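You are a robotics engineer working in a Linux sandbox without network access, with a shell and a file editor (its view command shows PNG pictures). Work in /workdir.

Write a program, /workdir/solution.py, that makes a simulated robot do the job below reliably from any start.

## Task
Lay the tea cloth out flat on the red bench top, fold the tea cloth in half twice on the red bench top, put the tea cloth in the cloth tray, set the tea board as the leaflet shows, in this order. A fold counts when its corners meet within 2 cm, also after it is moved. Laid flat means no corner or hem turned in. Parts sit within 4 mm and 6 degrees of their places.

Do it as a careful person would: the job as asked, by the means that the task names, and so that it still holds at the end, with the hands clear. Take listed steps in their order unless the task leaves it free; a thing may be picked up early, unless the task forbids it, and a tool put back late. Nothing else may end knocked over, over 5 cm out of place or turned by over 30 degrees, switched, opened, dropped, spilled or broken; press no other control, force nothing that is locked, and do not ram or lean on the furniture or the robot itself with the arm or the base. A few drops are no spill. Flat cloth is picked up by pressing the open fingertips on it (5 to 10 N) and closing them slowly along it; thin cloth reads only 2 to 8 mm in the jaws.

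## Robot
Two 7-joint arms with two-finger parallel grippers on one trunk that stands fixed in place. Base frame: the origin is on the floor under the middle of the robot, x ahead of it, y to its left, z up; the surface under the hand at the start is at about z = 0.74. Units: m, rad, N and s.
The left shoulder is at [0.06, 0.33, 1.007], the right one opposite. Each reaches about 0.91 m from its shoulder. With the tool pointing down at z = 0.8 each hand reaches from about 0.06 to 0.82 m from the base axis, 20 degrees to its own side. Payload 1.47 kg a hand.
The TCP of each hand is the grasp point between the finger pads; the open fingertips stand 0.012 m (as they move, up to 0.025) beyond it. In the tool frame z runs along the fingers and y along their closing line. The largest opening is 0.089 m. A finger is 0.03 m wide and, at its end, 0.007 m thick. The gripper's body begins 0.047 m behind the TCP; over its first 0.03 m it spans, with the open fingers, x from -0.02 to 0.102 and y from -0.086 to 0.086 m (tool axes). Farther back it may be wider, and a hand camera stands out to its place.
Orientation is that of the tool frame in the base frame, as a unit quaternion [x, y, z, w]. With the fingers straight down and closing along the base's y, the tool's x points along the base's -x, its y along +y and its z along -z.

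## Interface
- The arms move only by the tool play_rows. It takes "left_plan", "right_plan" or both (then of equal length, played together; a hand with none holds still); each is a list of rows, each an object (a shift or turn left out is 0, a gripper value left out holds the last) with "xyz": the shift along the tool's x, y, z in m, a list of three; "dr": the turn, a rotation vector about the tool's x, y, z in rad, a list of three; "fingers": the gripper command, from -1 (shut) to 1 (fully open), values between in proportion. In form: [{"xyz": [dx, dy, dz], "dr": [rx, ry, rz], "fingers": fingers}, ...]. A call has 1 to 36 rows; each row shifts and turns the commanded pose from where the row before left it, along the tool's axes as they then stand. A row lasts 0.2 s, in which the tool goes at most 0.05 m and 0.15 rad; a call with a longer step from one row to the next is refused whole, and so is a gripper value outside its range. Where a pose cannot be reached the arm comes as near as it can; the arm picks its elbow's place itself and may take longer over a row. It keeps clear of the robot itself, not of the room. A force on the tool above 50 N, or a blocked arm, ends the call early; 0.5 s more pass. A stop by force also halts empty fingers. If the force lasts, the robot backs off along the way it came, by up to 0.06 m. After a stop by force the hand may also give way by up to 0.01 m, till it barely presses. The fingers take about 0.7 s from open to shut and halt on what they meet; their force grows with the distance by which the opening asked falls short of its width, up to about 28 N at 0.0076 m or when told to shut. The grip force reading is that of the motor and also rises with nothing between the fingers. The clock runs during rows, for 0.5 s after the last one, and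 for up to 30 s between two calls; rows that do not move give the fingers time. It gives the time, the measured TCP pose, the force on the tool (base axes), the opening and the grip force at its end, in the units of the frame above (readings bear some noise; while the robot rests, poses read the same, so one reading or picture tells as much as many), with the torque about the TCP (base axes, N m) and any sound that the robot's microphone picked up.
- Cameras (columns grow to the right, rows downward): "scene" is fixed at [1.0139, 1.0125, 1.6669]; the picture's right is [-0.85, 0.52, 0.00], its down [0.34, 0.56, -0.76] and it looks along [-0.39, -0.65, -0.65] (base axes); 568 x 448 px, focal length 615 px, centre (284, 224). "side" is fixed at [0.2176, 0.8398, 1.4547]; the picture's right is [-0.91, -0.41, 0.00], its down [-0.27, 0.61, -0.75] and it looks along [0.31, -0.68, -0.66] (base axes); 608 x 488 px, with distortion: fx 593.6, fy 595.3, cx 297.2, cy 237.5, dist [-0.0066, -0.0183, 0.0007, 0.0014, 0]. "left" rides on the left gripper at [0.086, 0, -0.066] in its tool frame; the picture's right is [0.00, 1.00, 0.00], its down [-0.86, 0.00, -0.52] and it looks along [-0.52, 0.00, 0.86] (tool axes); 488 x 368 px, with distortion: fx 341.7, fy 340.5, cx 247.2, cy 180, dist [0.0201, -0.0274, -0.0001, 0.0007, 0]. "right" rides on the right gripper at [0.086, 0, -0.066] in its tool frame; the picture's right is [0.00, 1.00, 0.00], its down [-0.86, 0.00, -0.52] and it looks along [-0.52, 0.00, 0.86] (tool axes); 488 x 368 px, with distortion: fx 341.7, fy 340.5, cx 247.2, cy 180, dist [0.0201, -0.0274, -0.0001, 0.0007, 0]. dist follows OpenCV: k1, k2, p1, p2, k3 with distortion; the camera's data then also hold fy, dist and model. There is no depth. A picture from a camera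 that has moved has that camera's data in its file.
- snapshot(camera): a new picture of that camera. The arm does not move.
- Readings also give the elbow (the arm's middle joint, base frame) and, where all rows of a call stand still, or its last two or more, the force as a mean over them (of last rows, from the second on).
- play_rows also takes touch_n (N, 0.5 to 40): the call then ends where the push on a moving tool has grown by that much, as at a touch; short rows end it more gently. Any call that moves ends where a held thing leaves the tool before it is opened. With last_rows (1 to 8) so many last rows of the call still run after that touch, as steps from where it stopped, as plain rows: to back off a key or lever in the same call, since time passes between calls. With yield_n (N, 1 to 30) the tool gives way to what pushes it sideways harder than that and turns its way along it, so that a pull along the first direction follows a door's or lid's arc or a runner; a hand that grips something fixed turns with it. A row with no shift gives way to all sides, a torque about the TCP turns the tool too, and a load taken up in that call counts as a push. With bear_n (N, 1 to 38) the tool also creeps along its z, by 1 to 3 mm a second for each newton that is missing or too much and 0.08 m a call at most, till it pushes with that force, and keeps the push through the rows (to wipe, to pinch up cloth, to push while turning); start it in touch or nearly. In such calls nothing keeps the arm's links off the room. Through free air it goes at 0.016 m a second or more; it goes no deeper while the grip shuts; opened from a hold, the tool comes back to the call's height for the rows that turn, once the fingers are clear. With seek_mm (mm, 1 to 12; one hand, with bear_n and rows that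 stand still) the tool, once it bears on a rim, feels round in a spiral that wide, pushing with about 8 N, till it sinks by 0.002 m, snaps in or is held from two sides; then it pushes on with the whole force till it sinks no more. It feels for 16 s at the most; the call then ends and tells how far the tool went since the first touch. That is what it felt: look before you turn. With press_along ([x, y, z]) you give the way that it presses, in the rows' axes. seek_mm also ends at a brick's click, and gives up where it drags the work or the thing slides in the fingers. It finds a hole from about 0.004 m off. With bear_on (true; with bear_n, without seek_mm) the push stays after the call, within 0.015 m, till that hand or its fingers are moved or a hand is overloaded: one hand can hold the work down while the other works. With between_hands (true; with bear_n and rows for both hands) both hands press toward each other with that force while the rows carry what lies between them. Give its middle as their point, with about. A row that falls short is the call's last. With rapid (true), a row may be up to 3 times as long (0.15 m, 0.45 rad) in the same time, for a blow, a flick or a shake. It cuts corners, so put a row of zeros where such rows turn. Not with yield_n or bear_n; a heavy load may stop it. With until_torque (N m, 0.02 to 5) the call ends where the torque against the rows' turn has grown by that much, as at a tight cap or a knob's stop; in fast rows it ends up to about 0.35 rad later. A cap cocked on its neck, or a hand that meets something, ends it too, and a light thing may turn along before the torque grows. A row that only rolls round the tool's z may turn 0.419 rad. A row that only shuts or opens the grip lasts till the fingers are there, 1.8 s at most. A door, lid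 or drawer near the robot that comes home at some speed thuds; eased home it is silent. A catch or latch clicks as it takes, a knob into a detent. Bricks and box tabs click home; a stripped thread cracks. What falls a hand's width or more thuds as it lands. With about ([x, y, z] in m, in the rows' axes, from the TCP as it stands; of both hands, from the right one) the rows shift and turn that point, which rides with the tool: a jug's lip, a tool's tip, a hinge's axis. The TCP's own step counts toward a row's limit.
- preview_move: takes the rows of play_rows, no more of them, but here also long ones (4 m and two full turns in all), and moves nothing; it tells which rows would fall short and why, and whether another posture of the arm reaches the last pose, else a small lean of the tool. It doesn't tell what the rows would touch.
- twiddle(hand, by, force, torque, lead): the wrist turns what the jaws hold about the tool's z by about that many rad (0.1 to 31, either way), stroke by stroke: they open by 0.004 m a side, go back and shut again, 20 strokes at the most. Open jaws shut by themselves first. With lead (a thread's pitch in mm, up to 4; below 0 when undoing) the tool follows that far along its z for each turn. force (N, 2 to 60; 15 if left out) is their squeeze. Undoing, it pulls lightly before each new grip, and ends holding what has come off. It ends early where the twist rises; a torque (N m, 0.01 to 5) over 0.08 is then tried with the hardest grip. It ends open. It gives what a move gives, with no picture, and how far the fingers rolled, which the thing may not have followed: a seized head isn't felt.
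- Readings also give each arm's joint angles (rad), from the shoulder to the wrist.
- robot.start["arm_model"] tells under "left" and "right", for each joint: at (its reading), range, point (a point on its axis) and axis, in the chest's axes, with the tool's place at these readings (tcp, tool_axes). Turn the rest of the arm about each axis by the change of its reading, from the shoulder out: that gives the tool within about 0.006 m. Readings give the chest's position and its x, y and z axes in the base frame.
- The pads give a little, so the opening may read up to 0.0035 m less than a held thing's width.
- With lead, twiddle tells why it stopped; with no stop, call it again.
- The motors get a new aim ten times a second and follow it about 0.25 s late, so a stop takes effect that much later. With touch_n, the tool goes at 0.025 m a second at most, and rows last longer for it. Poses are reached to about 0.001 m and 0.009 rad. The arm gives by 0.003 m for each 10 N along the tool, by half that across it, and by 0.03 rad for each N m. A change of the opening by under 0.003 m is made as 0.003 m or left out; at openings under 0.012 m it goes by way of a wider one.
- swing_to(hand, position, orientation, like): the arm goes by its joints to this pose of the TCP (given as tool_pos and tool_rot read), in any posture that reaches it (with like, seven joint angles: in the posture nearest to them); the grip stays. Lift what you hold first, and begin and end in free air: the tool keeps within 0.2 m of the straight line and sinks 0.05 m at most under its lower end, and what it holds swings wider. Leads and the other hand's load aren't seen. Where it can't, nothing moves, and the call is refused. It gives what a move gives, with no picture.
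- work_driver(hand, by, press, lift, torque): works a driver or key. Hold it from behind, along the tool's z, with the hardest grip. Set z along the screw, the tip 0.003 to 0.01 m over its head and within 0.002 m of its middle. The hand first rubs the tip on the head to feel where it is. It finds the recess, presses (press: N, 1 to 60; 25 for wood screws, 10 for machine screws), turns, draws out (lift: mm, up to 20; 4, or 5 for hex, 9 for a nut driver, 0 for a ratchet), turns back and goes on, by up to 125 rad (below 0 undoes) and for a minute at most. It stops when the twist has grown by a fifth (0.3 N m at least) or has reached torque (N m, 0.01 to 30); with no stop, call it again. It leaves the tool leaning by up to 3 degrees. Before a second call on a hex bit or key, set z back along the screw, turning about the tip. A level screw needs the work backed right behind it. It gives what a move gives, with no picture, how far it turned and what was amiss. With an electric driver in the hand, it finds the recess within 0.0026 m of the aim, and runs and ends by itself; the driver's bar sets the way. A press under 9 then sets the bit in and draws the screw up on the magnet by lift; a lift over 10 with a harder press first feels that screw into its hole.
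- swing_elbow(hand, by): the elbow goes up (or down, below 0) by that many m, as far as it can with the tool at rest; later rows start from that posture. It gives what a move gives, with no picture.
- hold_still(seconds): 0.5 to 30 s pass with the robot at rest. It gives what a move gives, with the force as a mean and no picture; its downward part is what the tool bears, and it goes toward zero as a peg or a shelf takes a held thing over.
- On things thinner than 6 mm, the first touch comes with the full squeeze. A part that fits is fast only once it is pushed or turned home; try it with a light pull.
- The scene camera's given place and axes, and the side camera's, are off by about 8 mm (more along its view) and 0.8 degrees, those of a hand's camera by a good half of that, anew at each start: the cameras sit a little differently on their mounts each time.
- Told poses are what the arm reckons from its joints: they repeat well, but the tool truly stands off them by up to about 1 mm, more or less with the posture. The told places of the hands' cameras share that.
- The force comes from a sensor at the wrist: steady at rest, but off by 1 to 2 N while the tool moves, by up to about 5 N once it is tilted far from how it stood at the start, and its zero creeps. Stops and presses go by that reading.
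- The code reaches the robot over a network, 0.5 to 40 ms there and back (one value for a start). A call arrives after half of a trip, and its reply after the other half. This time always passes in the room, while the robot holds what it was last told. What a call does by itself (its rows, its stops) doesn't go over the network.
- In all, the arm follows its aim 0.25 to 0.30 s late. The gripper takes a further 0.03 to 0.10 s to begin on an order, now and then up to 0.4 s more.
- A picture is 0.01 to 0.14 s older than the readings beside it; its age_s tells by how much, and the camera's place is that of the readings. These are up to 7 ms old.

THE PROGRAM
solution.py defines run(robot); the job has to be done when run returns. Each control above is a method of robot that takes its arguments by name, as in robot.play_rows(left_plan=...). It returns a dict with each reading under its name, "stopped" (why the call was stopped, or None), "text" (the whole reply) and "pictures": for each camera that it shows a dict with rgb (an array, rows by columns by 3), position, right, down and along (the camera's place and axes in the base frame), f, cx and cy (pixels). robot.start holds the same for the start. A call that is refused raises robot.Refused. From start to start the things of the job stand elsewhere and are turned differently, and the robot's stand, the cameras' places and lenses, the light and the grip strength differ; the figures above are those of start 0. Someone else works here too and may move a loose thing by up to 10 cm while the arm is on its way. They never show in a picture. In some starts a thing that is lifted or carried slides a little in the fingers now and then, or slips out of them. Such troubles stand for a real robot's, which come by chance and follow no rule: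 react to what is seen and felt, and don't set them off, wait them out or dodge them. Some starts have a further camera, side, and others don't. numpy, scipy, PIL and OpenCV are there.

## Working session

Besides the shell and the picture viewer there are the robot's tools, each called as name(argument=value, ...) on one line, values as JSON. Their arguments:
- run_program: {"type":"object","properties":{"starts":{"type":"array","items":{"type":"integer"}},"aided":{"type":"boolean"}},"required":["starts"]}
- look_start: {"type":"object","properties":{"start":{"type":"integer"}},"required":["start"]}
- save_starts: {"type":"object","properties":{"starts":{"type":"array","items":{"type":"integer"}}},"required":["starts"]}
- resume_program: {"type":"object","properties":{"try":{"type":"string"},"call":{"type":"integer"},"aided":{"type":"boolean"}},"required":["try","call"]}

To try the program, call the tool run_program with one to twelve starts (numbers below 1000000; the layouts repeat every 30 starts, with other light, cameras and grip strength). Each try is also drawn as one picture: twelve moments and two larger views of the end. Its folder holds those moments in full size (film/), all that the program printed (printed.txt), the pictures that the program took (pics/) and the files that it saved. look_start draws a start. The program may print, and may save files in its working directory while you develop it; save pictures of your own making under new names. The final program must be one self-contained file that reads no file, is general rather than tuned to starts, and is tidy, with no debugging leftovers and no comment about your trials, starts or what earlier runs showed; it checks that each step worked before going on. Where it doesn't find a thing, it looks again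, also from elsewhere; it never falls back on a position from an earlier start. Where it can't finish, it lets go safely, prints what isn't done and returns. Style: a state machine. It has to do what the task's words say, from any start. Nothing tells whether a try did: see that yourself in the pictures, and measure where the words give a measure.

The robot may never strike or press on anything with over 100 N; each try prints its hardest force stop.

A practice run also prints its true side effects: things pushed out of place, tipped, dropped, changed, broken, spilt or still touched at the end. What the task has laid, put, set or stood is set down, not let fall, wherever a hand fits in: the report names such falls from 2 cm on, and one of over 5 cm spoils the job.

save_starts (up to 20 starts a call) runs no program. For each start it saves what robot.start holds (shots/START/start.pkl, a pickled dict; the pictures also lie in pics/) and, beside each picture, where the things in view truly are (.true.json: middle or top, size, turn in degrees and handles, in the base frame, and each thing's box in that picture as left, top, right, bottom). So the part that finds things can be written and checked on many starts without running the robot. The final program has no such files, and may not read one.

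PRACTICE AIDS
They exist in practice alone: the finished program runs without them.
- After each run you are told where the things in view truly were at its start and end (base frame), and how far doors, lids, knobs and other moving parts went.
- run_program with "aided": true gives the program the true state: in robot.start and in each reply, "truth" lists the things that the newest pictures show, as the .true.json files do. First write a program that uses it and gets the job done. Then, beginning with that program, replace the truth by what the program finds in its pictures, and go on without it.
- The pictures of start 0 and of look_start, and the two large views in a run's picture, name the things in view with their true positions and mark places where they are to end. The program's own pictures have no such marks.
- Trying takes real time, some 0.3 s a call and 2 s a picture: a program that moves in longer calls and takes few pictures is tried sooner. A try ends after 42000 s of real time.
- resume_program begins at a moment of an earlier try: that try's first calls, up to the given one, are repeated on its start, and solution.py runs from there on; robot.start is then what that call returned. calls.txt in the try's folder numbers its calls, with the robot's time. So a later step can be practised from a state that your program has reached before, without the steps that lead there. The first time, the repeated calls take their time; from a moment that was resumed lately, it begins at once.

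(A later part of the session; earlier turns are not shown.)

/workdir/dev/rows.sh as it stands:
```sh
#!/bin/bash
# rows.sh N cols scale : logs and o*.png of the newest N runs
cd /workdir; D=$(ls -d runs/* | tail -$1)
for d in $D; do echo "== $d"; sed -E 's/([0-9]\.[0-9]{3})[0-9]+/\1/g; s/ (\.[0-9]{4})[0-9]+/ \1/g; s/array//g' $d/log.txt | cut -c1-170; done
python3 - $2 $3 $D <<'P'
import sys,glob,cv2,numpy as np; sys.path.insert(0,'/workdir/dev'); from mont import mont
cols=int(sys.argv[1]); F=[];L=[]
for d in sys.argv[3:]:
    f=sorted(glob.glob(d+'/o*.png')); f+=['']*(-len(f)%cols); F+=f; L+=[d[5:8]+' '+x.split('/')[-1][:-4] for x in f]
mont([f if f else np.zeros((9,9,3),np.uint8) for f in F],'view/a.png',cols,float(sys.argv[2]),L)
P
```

```bash
cd /workdir; dev/rows.sh 5 5 1; cat dev/m_cloth.py
```

```text
== runs/035_start54
variant 0
0.06 25 0 None
w12 outer-inner [. 4. 7.] [1. 1. 1.] y [-73. -77. 172. 173.]
shut outer-inner [-1.  4.  8.] [2. 1. 1.] y [-70. -74. 169. 170.]
second widths [3.3 10.8]
hang max2d 118 max3d 123 [[-44 -11 36] [73 2 1] [7 20 1] [-37 -10 22]] top .91
end max2d 142 max3d 142 [[-56 23 10] [83 -7 1] [22 -33 1] [-49 17 3]] top .776
== runs/036_start54
variant 1
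0.078 12 0 None
w12 outer-inner [1. 6. 8.] [1. 3. 1.] y [-62. -68. 158. 161.]
shut outer-inner [-2.  9.  8.] [2. 1. 1.] y [-56. -65. 156. 157.]
second widths [3.3 4.8]
hang max2d 33 max3d 36 [[-18 -6 55] [-5 8 44] [11 -2 37] [14 -1 40]] top .927
end max2d 36 max3d 36 [[-18 8 7] [-11 -3 1] [15 -6 1] [14 3 1]] top .76
== runs/037_start54
variant 2
0.06 9 0 .018
w12 outer-inner [-1.  4.  8.] [2. 1. 1.] y [-103. -107.  179.  180.]
shut outer-inner [-2.  5.  8.] [2. 1. 1.] y [ -99. -104.  178.  179.]
second widths [4.0]
hang max2d 67 max3d 67 [[-18 -29 51] [-9 -5 46] [28 20 41] [-2 14 46]] top .952
end max2d 91 max3d 91 [[-47 -11 3] [-1 -3 3] [42 6 2] [7 7 2]] top .783
== runs/038_start54
variant 3
0.06 9 0 .075
w12 outer-inner [-2.  6.  8.] [. 3. 2.] y [-87. -93. 164. 167.]
shut outer-inner [-2.  6.  7.] [. 2. 2.] y [-87. -93. 160. 162.]
second widths [7.3]
hang max2d 53 max3d 60 [[-11 -11 48] [37 -5 14] [-13 8 39] [-14 9 43]] top .921
end max2d 63 max3d 63 [[-12 6 9] [34 -26 2] [-10 6 2] [-14 15 2]] top .775
== runs/039_start54
variant 4
0.06 9 .007 None
w12 outer-inner [1. 5. 8.] [2. 1. 1.] y [-79. -84. 166. 167.]
shut outer-inner [2. 4. 8.] [2. 1. 1.] y [-75. -79. 162. 163.]
second widths [4.4 6.8]
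hang max2d 69 max3d 69 [[-1 -43 1] [28 2 1] [-10 17 1] [-16 24 1]] top .916
end max2d 51 max3d 51 [[0 -27 2] [20 10 1] [-22 -8 1] [1 24 1]] top .768
CLOTH_SIDE = 0.295
SHUT_TIP = tip_length(0.003)
CLOTH_Z = BENCH_Z + 0.0015
PLEAT = 0.055
HEM_INSET = 0.014


def tips_at(hand, xy, height, yaw, lean=(0, 0)):
    """The pose with the shut fingertips at a height over a place of the bench."""
    return pose_at(hand, above(xy, height), yaw, lean, beyond=SHUT_TIP)


def outline_of(mask, grid):
    """The edge of a region, anticlockwise, as points 2 mm apart."""
    found = cv2.findContours(mask.astype(np.uint8), cv2.RETR_EXTERNAL, cv2.CHAIN_APPROX_NONE)[0]
    edge = max(found, key=len)[:, 0, ::-1].astype(float)
    edge = grid.low + grid.cell * ndimage.gaussian_filter1d(edge, 1.5, axis=0, mode="wrap")
    edge = np.vstack([edge, edge[:1]])
    run = np.r_[0, np.cumsum(norm(np.diff(edge, axis=0)))]
    even = np.arange(0, run[-1], 0.002)
    edge = np.c_[np.interp(even, run, edge[:, 0]), np.interp(even, run, edge[:, 1])]
    return edge if cv2.contourArea(edge.astype(np.float32), True) > 0 else edge[::-1]


def fit_line(points):
    way = np.linalg.svd(points - points.mean(0), full_matrices=False)[2][0]
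    return points.mean(0), way * np.sign(way @ (points[-1] - points[0]) + 1e-12)


def crossing(first, second):
    (p, e), (q, f) = first, second
    return p + e * np.linalg.solve(np.c_[e, -f], q - p)[0]


Hem = namedtuple("Hem", "way length")
Corner = namedtuple("Corner", "at hems skew")


def corners_of(edge):
    """The corners of an outline, with the straight edges that leave them."""
    ahead, behind = np.roll(edge, -9, 0) - edge, np.roll(edge, 9, 0) - edge
    bend = np.arctan2(ahead[:, 0] * behind[:, 1] - ahead[:, 1] * behind[:, 0], (ahead * behind).sum(1)) % (2 * PI)
    corners = []
    for i in np.flatnonzero((bend == ndimage.minimum_filter1d(bend, 15, mode="wrap")) & (bend < 2.3)):
        lines, hems = [], []
        for way in (1, -1):
            points = edge[(i + way * np.arange(160)) % len(edge)]
            count = 10
            while count < 159:
                sag = (points[3:count + 1] - points[3]) @ across(unit(points[count + 1] - points[3]))
                if abs(sag).max() > 0.003 + 0.00005 * count:
                    break
                count += 1
            lines.append(fit_line(points[3:min(count, 36)]))
            hems.append(Hem(lines[-1][1], count * 0.002))
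        angle = np.arccos(np.clip(hems[0].way @ hems[1].way, -1, 1))
        if 0.5 < angle < 2.3:
            tip = crossing(*lines)
            corners.append(Corner(tip if norm(tip - edge[i]) < 0.008 else edge[i], hems, abs(angle - PI / 2)))
    return corners


def quad_of(edge):
    """The four corners that the straight sides of a roughly rectangular outline make."""
    box = cv2.boxPoints(cv2.minAreaRect((edge * 1000).astype(np.float32))) / 1000
    lines = []
    for p, q in zip(box, np.roll(box, -1, 0)):
        along, off = (edge - p) @ unit(q - p) / norm(q - p), abs((edge - p) @ across(unit(q - p)))
        points = edge[(along > 0.1) & (along < 0.9) & (off < 0.03)]
        lines.append(fit_line(points if len(points) >= 10 else np.array([p, q])))
    return np.array([crossing(lines[i - 1], lines[i]) for i in range(4)])


def bench_tints(view):
    """The picture's tints as they differ from those of the bench."""
    green, blue, light = tints(view.rgb)
    seen = view.clear > 0
    bench = seen & (green < np.percentile(green[seen], 10) + 0.15)
    return np.dstack([layer - np.median(layer[bench]) for layer in (green, blue, light)])


def largest(mask):
    labels, count = ndimage.label(mask)
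    return labels == 1 + np.argmax(np.bincount(labels.ravel())[1:]) if count else mask


class Sight:
    """The cloth as it lies on the bench."""

    def __init__(self, view, grid, allowed):
        image, shown = view.plan(grid, BENCH_Z + 0.002, bench_tints(view))
        mask = shown & allowed & (image[..., 0] > 0.3) & (image[..., 1] > -0.17) & (image[..., 2] > -0.9)
        mask = ndimage.binary_opening(ndimage.binary_closing(mask, iterations=2))
        self.mask = largest(ndimage.binary_fill_holes(mask))
        self.area = self.mask.sum() * grid.cell ** 2
        if self.area < 0.004:
            raise Trouble("the cloth is not in view")
        self.edge = outline_of(self.mask, grid)
        self.centre = grid.points()[self.mask].mean(0)
        room = ndimage.distance_transform_edt(shown) * grid.cell
        self.corners = [c for c in corners_of(self.edge) if grid.sample(room, c.at) > 0.008]
        self.quad = quad_of(self.edge)
        self.sides = norm(self.quad - np.roll(self.quad, 1, 0))
        self.tips, self.cuts = zip(*[self.corner_near(i) for i in range(4)])
        self.tips, self.cuts = np.array(self.tips), np.array(self.cuts)

    def corner_near(self, i):
        """Where the hems at a corner of the quad meet, and how far short of that the cloth ends."""
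        corner = self.quad[i]
        out = unit(unit(corner - self.quad[i - 1]) + unit(corner - self.quad[i - 3]))
        at = np.argmax(self.edge @ out)
        lines = [fit_line(self.edge[(at + way * np.arange(14, 34)) % len(self.edge)]) for way in (1, -1)]
        if abs(lines[0][1] @ lines[1][1]) > 0.6:
            return self.edge[at], 0.05
        tip = crossing(*lines)
        return tip, (tip - self.edge[at]) @ out


def dots_of(view, quad):
    """The dark crossings of the flat cloth's pattern, as places on the bench."""
    grid = Grid(quad.min(0), quad.max(0), 0.001)
    light, shown = view.plan(grid, CLOTH_Z, tints(view.rgb)[2])
    inside = ndimage.binary_erosion(shown & grid.polygon(quad), iterations=8)
    dark = cv2.GaussianBlur(light, (0, 0), 7) - cv2.GaussianBlur(light, (0, 0), 3)
    peaks = np.argwhere(inside & (dark == ndimage.maximum_filter(dark, 19)) & (dark > 0.1))
    slope, curve = np.gradient(dark), [np.gradient(part, axis=k) for k, part in enumerate(np.gradient(dark))]
    steps = np.array([slope[k][tuple(peaks.T)] / np.minimum(curve[k][tuple(peaks.T)], -1e-6) for k in (0, 1)]).T
    return grid.low + grid.cell * (peaks - steps.clip(-1, 1))


def side_bearing(hand):
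    """The way in which a hand faces the cloth that hangs from the other."""
    return -SIDE[hand] * (PI / 2 - 0.2)


def lookup(image, pixels):
    index = np.moveaxis(np.rint(pixels).astype(int), -1, 0)
    return image[index[1].clip(0, image.shape[0] - 1), index[0].clip(0, image.shape[1] - 1)]


def hanging_mask(view):
    """The cloth that hangs into a picture taken from the side."""
    image = bench_tints(view)
    mask = (image[..., 0] > 0.25) & (image[..., 1] > -0.15) & (view.clear > 0)
    return ndimage.binary_opening(ndimage.binary_closing(mask, iterations=2))


def hung_at(pose, offsets):
    """Where points of a hanging cloth are, given from the fingertips and turning with the hand."""
    return pose[:3] + SHUT_TIP * rotation(pose)[:, 2] + offsets @ Rot.from_euler("z", pose[3]).as_matrix().T


def tip_from_views(views, clear):
    """The low point of a hanging cloth at which most pictures show a tip before the clear bench."""
    cells = np.mgrid[-0.14:0.14:0.004, -0.14:0.14:0.004, 0.012:0.13:0.004].reshape(3, -1).T
    offsets = cells - [0, 0, hung_at(views[-1][1], np.zeros(3))[2] - BENCH_Z]
    votes = np.zeros(len(cells))
    for view, pose in views:
        mask = hanging_mask(view)
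        under = cv2.dilate(np.roll(mask, 1, 0).astype(np.uint8), np.ones((10, 21), np.uint8), anchor=(10, 9))
        tips = np.argwhere(mask & (under == 0))[:, ::-1]
        tips = tips[clear(view.ground(tips, BENCH_Z))] if len(tips) else tips
        pixels = view.project(hung_at(pose, offsets))
        if len(tips):
            votes += np.exp(-spatial.KDTree(tips).query(pixels, distance_upper_bound=30)[0] ** 2 / 200)
        votes -= np.minimum(lookup(ndimage.distance_transform_edt(~mask & (view.clear > 0)), pixels) / 20, 1) ** 2
    best = np.argmax(np.where(votes > 1.3, votes - 20 * cells[:, 2], -np.inf))
    dbg(log, "votes", votes[best], cells[best])
    return offsets[best] if votes[best] > 1.3 else None


def lay_track(length, drag):
    """How far a hand still has to go, and its height, as it lays down what hangs from it."""
    arc = [(1.0, 1.0, 1.0), (0.66, 0.79, 0.5), (0.24, 0.39, 0.3), (0.06, 0.16, 0.2)]
    return ([(length + drag + 0.025, length + 0.025)]
            + [(length * far + drag * share, length * high) for far, high, share in arc] + [(0, 0.01)])


class Cloth:
    """Takes the cloth up, spreads it and folds it."""

    def __init__(self, arms, bench):
        self.arms, self.bench = arms, bench
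        self.zone = bench.zone
        self.grid = Grid(self.zone - 0.3, self.zone + 0.3, 0.0015)
        self.inward = {}

    def look(self, hand, offset=(-0.03, 0), distance=0.5):
        self.arms.move({hand: view_pose(above(self.zone + offset, 0), distance, PI, hand=hand)}, width=OPEN)
        view = self.arms.view(hand)
        sight = Sight(view, self.grid, self.bench.open_cells(self.grid))
        dbg(show_sight, self, view, sight)
        return sight

    def calibrate(self, hand, sight):
        """Uses the flat cloth's pattern to find how the hand's camera sits on its mount."""
        arms, centre = self.arms, sight.quad.mean(0)
        easy = easy_yaw(hand, centre)
        allowed = self.bench.open_cells(self.grid)
        views, marks, known, mount = [], [], None, arms.mounts[hand]
        for turn, distance, tilt in ((0, 0.48, 0.545), (1.5, 0.48, 0.545), (-1.5, 0.48, 0.545), (-1.5, 0.22, 0.2), (0, 0.22, 0.2), (1.5, 0.22, 0.2)):
            arms.move({hand: view_pose(above(centre, 0), distance, easy + turn, tilt, hand)}, width=OPEN)
            arms.wait(0.5)
            view = arms.view(hand).seat(mount)
            quad = Sight(view, self.grid, allowed).quad if distance > 0.4 else views[0].ground(corners, CLOTH_Z)[:, :2]
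            dots, origin = dots_of(view, quad), quad.mean(0)
            if known is None:
                known, corners = dots - origin, view.project(np.c_[quad, np.full(4, CLOTH_Z)])
            if min(len(dots), len(known)) < 12:
                raise Trouble("the cloth's pattern is not in view")
            gaps, nearest = spatial.KDTree(dots - origin).query(known)
            views.append(view)
            marks.append(np.where(gaps[:, None] < 0.009, view.project(np.c_[dots[nearest], np.full(len(known), CLOTH_Z)]), np.nan))
            if len(views) >= 3:
                mount, misfit = fit_mount(views, np.array(marks), CLOTH_Z)
                dbg(log, "mount", hand, len(dots), (gaps < 0.009).sum(), mount * 1000, misfit * 1000)
        if misfit > 0.001:
            raise Trouble("the views of the cloth do not agree")
        arms.mounts[hand] = mount
        arms.move({hand: rest(hand)})

    def retire(self, hands):
        self.arms.move({hand: [self.arms.pose(hand) + [0, 0, 0.08, 0, 0, 0], rest(hand)] for hand in hands})

    def holds(self, hand):
        return self.arms.width(hand) > 0.0006

    def pinch(self, grips, width, lead=1.0, lift=0.025):
        """Gathers a pleat. Each hand's grip is the place of its outer finger, the way to its inner
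        finger and its yaw; with a lead of 1 the inner finger stays put, with 0 both move alike."""
        arms = self.arms
        ways = {}
        for hand, (place, inward, yaw) in grips.items():
            middle = place + inward * (width / 2 + 0.0035)
            ways[hand] = [pose_at(hand, above(middle, z), yaw, beyond=tip_length(width)) for z in (0.12, 0.035)]
        arms.move(ways, width=width)
        for hand in grips:
            arms.shift([hand], [0, 0, BENCH_Z - 0.008 - arms.tip(hand)[2]], step=0.005, touch_n=3)
        self.inward.update({hand: rotation(arms.pose(hand)).T @ np.r_[grips[hand][1], 0] for hand in grips})
        self.slide_jaws(grips, np.r_[np.arange(width, 0.0125, -0.006), 0], lead, 9)
        arms.shift(grips, [0, 0, lift], step=0.0125)
        dbg(st, arms, "held", grips)
        return all(self.holds(hand) for hand in grips)

    def slide_jaws(self, hands, widths, lead, force):
        plans = {hand: [{}, {}] + [{"fingers": finger_command(new), "xyz": (self.inward[hand] * lead * (old - new) / 2).tolist()}
                                   for old, new in zip(widths, widths[1:])] + [{}] for hand in hands}
        self.arms.play(plans, bear_n=force)

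    def unpinch(self, hands, lead=1.0):
        """Presses the pleats on the bench and draws them out again."""
        arms = self.arms
        arms.move({hand: arms.pose(hand) + [0, 0, BENCH_Z + 0.002 - arms.tip(hand)[2], 0, 0, 0] for hand in hands}, step=0.01)
        self.slide_jaws(hands, np.r_[0.003, np.arange(0.012, PLEAT + 0.008, 0.006)], lead, 6)
        arms.shift(hands, [0, 0, 0.04], step=0.02)

    def take_ridge(self, hand, place):
        """Takes the top of the heap."""
        arms = self.arms
        arms.move({hand: [tips_at(hand, place, z, PI) for z in (0.13, 0.075)]}, width=0.04)
        arms.move({hand: tips_at(hand, place, 0.02, PI)}, step=0.005, touch_n=2)
        arms.grip([hand], 0)
        return self.holds(hand)

    def hang(self, holder, height, turn=0.0):
        """The pose in which a hand lets the cloth hang over the work place."""
        return tips_at(holder, self.zone, height, easy_yaw(holder, self.zone) + SIDE[holder] * turn)

    def hanging_tip(self, holder, height):
        """Turns the hanging cloth before the other hand's camera. Returns its lowest tip."""
        arms, viewer = self.arms, OTHER[holder]
        post = view_pose(above(self.zone, 0.1), 0.36, side_bearing(viewer), -0.55)
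        plane = np.mgrid[-0.12:0.12:0.004, 0.004:0.1:0.004]
        plane = above(self.zone, 0) + plane[0, ..., None] * np.r_[across(heading(post[3])), 0] + plane[1, ..., None] * [0, 0, 1]
        for _ in range(4):
            arms.move({holder: self.hang(holder, height, 2.0), viewer: post})
            arms.wait(0.8)
            view = arms.view(viewer)
            cloth = lookup(hanging_mask(view), view.project(plane))
            lowest = plane[cloth][:, 2].min() - BENCH_Z if cloth.sum() > 20 else 0.145
            height = float(np.clip(height + 0.055 - lowest, 0.16, 0.47))
            if lowest < 0.1:
                break
        views = []
        for turn in np.linspace(2.0, -1.0, 6):
            arms.move({holder: self.hang(holder, height, turn)})
            arms.wait(0.6)
            views.append((arms.view(viewer), arms.pose(holder)))
        tip = tip_from_views(views, lambda points: abs(points[:, :2] - self.zone).max(1) < 0.22)
        tip = dbg(check_tip, self, views, tip)
        return tip

    def take_tip(self, holder, tip):
        """The free hand takes a hanging tip from the side, and the holder lets go."""
        arms, taker = self.arms, OTHER[holder]
        length = -tip[2]
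        way = heading(side_bearing(taker))
        ahead = np.r_[way, 0]
        pose = min((self.hang(holder, length + 0.13, turn) for turn in np.linspace(-1.0, 2.2, 17)),
                   key=lambda pose: hung_at(pose, tip) @ ahead + 0.005 * heading(pose[3])[1] * SIDE[holder])
        aim = hung_at(pose, tip) + [0, 0, 0.012]

        def sideways(point):
            return pose_at(taker, point, angle_of(way), way * (PI / 2 - 0.3), beyond=0.008)

        arms.move({holder: pose, taker: sideways(aim - 0.15 * ahead + [0, 0, 0.04])})
        arms.move({taker: sideways(aim - 0.06 * ahead)}, width=0.075)
        arms.move({taker: sideways(aim)}, step=0.02)
        arms.grip([taker], 0)
        dbg(st, arms, "air")
        if not self.holds(taker):
            arms.shift([taker], -0.15 * ahead + [0, 0, 0.04], width=OPEN)
            return holder
        span = max(0.75 * length, 0.1)
        arms.move({hand: tips_at(hand, self.zone + [0, SIDE[hand] * span / 2], 0.4, -SIDE[hand] * PI / 2, [0, -SIDE[hand] * 0.45])
                   for hand in HANDS}, step=0.03)
        arms.grip([holder], OPEN)
        arms.shift([holder], [0, SIDE[holder] * 0.15, 0.03])
        return taker

    def lay_kite(self, holder, length):
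        """Lays down what hangs from one hand, so that its lowest corner trails flat."""
        side = SIDE[holder]
        end = np.array([max(self.zone[0] - 0.2, self.bench.near + 0.01), self.zone[1] + side * 0.15])
        depth = min(self.bench.far - 0.04, self.zone[0] + 0.2) - end[0]
        trail = heading(-side * max(np.arccos(min(depth / (length + 0.07), 1)), 0.5))
        poses = [tips_at(holder, end + trail * far, high, -side * PI / 2) for far, high in lay_track(length, 0.045)]
        self.arms.move({holder: poses[0], OTHER[holder]: rest(OTHER[holder])})
        self.arms.move({holder: poses[1:]}, step=0.03)
        return trail

    def grip_yaw(self, hand, place, way, turn):
        """The yaw for jaws that close along a way and are to be turned afterwards."""
        def cost(yaw):
            strain = max(abs(twist(hand, place, yaw)), abs(twist(hand, place, yaw) + turn), 2.2)
            return strain + max(heading(yaw + turn)[1] * SIDE[hand], 0) + 0.05 * np.cos(yaw + turn)
        return min((angle_of(way) + PI / 2, angle_of(way) - PI / 2), key=cost)

    def pinch_hem(self, hand, corner, hem, width, skip=0.0):
        """Pinches along a hem while the other hand holds the cloth."""
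        way, other = corner.hems[hem].way, corner.hems[1 - hem].way
        place = corner.at + way * (0.008 + skip) + HEM_INSET * unit(other - way * (other @ way))
        turn = wrap(PI / 2 - angle_of(SIDE[hand] * (place + way * width - self.arms.tip(OTHER[hand])[:2])))
        yaw = self.grip_yaw(hand, place, way, turn)
        dbg(log, "  gap", self.arms.clearance(hand, tips_at(hand, place + way * width / 2, 0, yaw)), twist(hand, place, yaw), turn)
        return self.pinch({hand: (place, way, yaw)}, width)

    def stretch(self, most):
        arms = self.arms
        apart = arms.tip("left") - arms.tip("right")
        arms.move({hand: arms.pose(hand) + np.r_[SIDE[hand] * unit(apart) * (most - norm(apart)) / 2, 0, 0, 0] for hand in HANDS},
                  step=0.005, touch_n=1.5)
        dbg(log, "stretch", norm(apart), norm(arms.tip("left") - arms.tip("right")))
        return norm(arms.tip("left") - arms.tip("right"))

    def lay_pair(self, trail, length, most, fixed=None, aside=0.0):
        """Lifts what both hands hold, squares it to the robot and lays it down, trailing to +x or -x."""
        arms = self.arms
        apart = (arms.tip("left") - arms.tip("right"))[:2]
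        middle = (arms.tip("left") + arms.tip("right"))[:2] / 2
        turn = wrap(PI / 2 - angle_of(apart))
        yaws = {hand: arms.pose(hand)[3] for hand in HANDS}
        turns = {hand: 0 if hand == fixed else turn for hand in HANDS}

        def both(centre, high, span, done, lean):
            line = heading(angle_of(apart) + done * turn)
            return {hand: tips_at(hand, centre + SIDE[hand] * line * span / 2, high, yaws[hand] + done * turns[hand],
                                  -SIDE[hand] * lean * line) for hand in HANDS}

        def follow(stages, step):
            arms.move({hand: [stage[hand] for stage in stages] for hand in HANDS}, step=step)

        end = np.array([self.zone[0] - trail * (CLOTH_SIDE / 2 - HEM_INSET), self.zone[1] + aside])
        room = self.bench.far - 0.03 - end[0] if trail > 0 else end[0] - 0.2
        track = lay_track(length, np.clip(room - length - 0.025, 0.01, 0.05))
        start, top = end + [trail * track[0][0], 0], track[0][1] + 0.02
        span = min(norm(apart) - 0.005, 0.29)
        lifted = middle + 0.6 * (self.zone - middle)
        follow([both(middle, 0.08, span, 0, 0.1), both(lifted, top, span, 0, 0.2)]
               + [both(lifted + done * (start - lifted), top, span, done, 0.2) for done in (0.25, 0.5, 0.75, 1)], 0.035)
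        span = self.stretch(most) - 0.004
        follow([both(end + [trail * far, 0], high, span, 1, 0.2 * min(high / 0.1, 1)) for far, high in track[:-1]]
               + [both(end, 0.028, span, 1, 0), both(end, 0.006, span - 0.03, 1, 0)], 0.03)

    def pinch_pair(self, first, second, body):
        """Pinches both ends of a hem. Returns the way in which the cloth will trail."""
        options = []
        for left, right in ((first, second), (second, first)):
            line = unit(left - right)
            turn = wrap(PI / 2 - angle_of(line))
            inset = HEM_INSET * across(line) * np.sign(across(line) @ body)
            grips = {}
            for hand, corner in (("left", left), ("right", right)):
                place = corner + inset - SIDE[hand] * 0.008 * line
                grips[hand] = (place, -SIDE[hand] * line, self.grip_yaw(hand, place, line, turn))
            strain = sum(max(reach(hand, grips[hand][0]) - 0.66, 0) for hand in HANDS)
            options.append((abs(turn) + 10 * strain, grips, -np.sign(across(line) @ body)))
        _, grips, trail = min(options, key=lambda option: option[0])
        dbg(log, "pair", grips, trail)
        return trail if self.pinch(grips, PLEAT) else 0

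    def pull_apart(self, first, second, by):
        """Presses on two places of the cloth and draws them apart."""
        arms = self.arms
        places = dict(zip(HANDS, (first, second) if first[1] > second[1] else (second, first)))
        line = unit(places["left"] - places["right"])
        yaws = {hand: self.grip_yaw(hand, places[hand], across(line), 0) for hand in HANDS}
        arms.move({hand: [tips_at(hand, places[hand], z, yaws[hand]) for z in (0.1, 0.025)] for hand in HANDS}, width=0.016)
        for hand in HANDS:
            arms.shift([hand], [0, 0, -0.033], step=0.005, touch_n=2)
        count = int(by / 0.008) + 1
        arms.play({hand: [{}] + [{"xyz": (rotation(arms.pose(hand)).T @ np.r_[SIDE[hand] * line * by / 2 / count, 0]).tolist()}] * count
                   for hand in HANDS}, bear_n=4)
        dbg(st, arms, "pulled")
        arms.move({hand: [arms.pose(hand) + [0, 0, z, 0, 0, 0] for z in (0.02, 0.1)] for hand in HANDS}, step=0.03)

    def smooth(self, sight):
        for i in (0, 1):
            first, second = sight.tips[i], sight.tips[i + 2]
            line = unit(second - first)
            self.pull_apart(first + 0.035 * line, second - 0.035 * line, np.clip(0.43 - norm(second - first), 0.012, 0.09))
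            self.retire(HANDS)

    def set_fold_down(self, ends, trail, length, lean=0.95, drag=0.03, floor=0.0):
        """Lays down the halves that hang from a fold and slips the fingers off it."""
        arms = self.arms
        track = lay_track(length, drag)
        ways = {hand: [tips_at(hand, end + trail * far, floor + max(high, 0.02), yaw, trail * lean * (1 - (high - 0.01) / track[0][1]))
                       for far, high in track] for hand, (end, yaw) in ends.items()}
        top = floor + track[0][1] + 0.03
        arms.move({hand: [tips_at(hand, arms.tip(hand), top, arms.pose(hand)[3]), way[0] + [0, 0, 0.03, 0, 0, 0], way[0]]
                   for hand, way in ways.items()}, step=0.03)
        dbg(scene, arms)
        arms.move({hand: way[1:] for hand, way in ways.items()}, step=0.02)
        dbg(log, "joints", arms.last["left_joint angles"], arms.last["right_joint angles"])
        arms.grip(ends, 0.016)
        arms.move({hand: arms.pose(hand) - np.r_[0.05 * rotation(arms.pose(hand))[:, 2], 0, 0, 0] for hand in ends}, step=0.015)
        self.retire(ends)

    def pinch_fold(self, middles, way, yaws, thickest):
        """Pinches the line of a fold, anew a little aside where the pleat comes up lopsided."""
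        todo = list(middles)
        for aside in (0, 0.005, -0.005):
            self.pinch({hand: (middles[hand] + way * (aside - 0.0335), way, yaws[hand]) for hand in todo}, 0.06, 0, 0.008)
            todo = [hand for hand in todo if not 0.0006 < self.arms.width(hand) < thickest]
            if not todo:
                return True
            self.unpinch(todo, lead=0)
        return False

    def fold_first(self, sight):
        middles = (sight.quad + np.roll(sight.quad, 1, 0)) / 2
        ends = {hand: middles[np.argmax(SIDE[hand] * middles[:, 1])] for hand in HANDS}
        line = unit(ends["left"] - ends["right"])
        ends = {hand: ends[hand] - SIDE[hand] * 0.012 * line for hand in HANDS}
        span = norm(ends["left"] - ends["right"])
        dbg(log, "fold line", ends)
        if not self.pinch_fold(ends, -across(line), {hand: angle_of(-SIDE[hand] * line) for hand in HANDS}, 0.006):
            return False
        end = np.array([np.clip(0.5, self.zone[0] - 0.1, self.zone[0] + 0.02), self.zone[1]])
        self.set_fold_down({hand: (end + [0, SIDE[hand] * span / 2], -SIDE[hand] * PI / 2) for hand in HANDS}, heading(0), 0.125)
        return True

    def fold_second(self, sight, hand="left"):
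        centre = sight.quad.mean(0)
        sides = sight.quad - np.roll(sight.quad, 1, 0)
        way = unit(sides[np.argmax(norm(sides))])
        way = way * np.sign(-SIDE[hand] * way[1])
        yaw = self.grip_yaw(hand, centre, way, 0)
        if not self.pinch_fold({hand: centre}, way, {hand: yaw}, 0.008):
            return False
        self.set_fold_down({hand: (np.array([self.zone[0], centre[1]]) - way * 0.04, yaw)}, way, 0.13)
        return True

    def carry_to_tray(self, sight, fold_way, tray, tray_yaw, hand="left"):
        """Takes the folded cloth by its last fold and lays it into the tray."""
        middles = (sight.quad + np.roll(sight.quad, 1, 0)) / 2
        fold = middles[np.argmin(middles @ fold_way)]
        way = unit(sight.quad.mean(0) - fold)
        yaw = self.grip_yaw(hand, fold, way, 0)
        if not self.pinch({hand: (fold - 0.012 * way, way, yaw)}, 0.04):
            return False
        outward = unit(tray - SHOULDER[hand][:2])
        turn = min((wrap(tray_yaw + k * PI / 2 - angle_of(way)) for k in range(4)),
                   key=lambda turn: max(abs(twist(hand, tray, yaw + turn)), 2.0) - 0.3 * heading(angle_of(way) + turn) @ outward)
        trail = heading(angle_of(way) + turn)
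        self.set_fold_down({hand: (tray - trail * 0.048, yaw + turn)}, trail, 0.12, 0.8, 0.0, 0.005)
        return True
```

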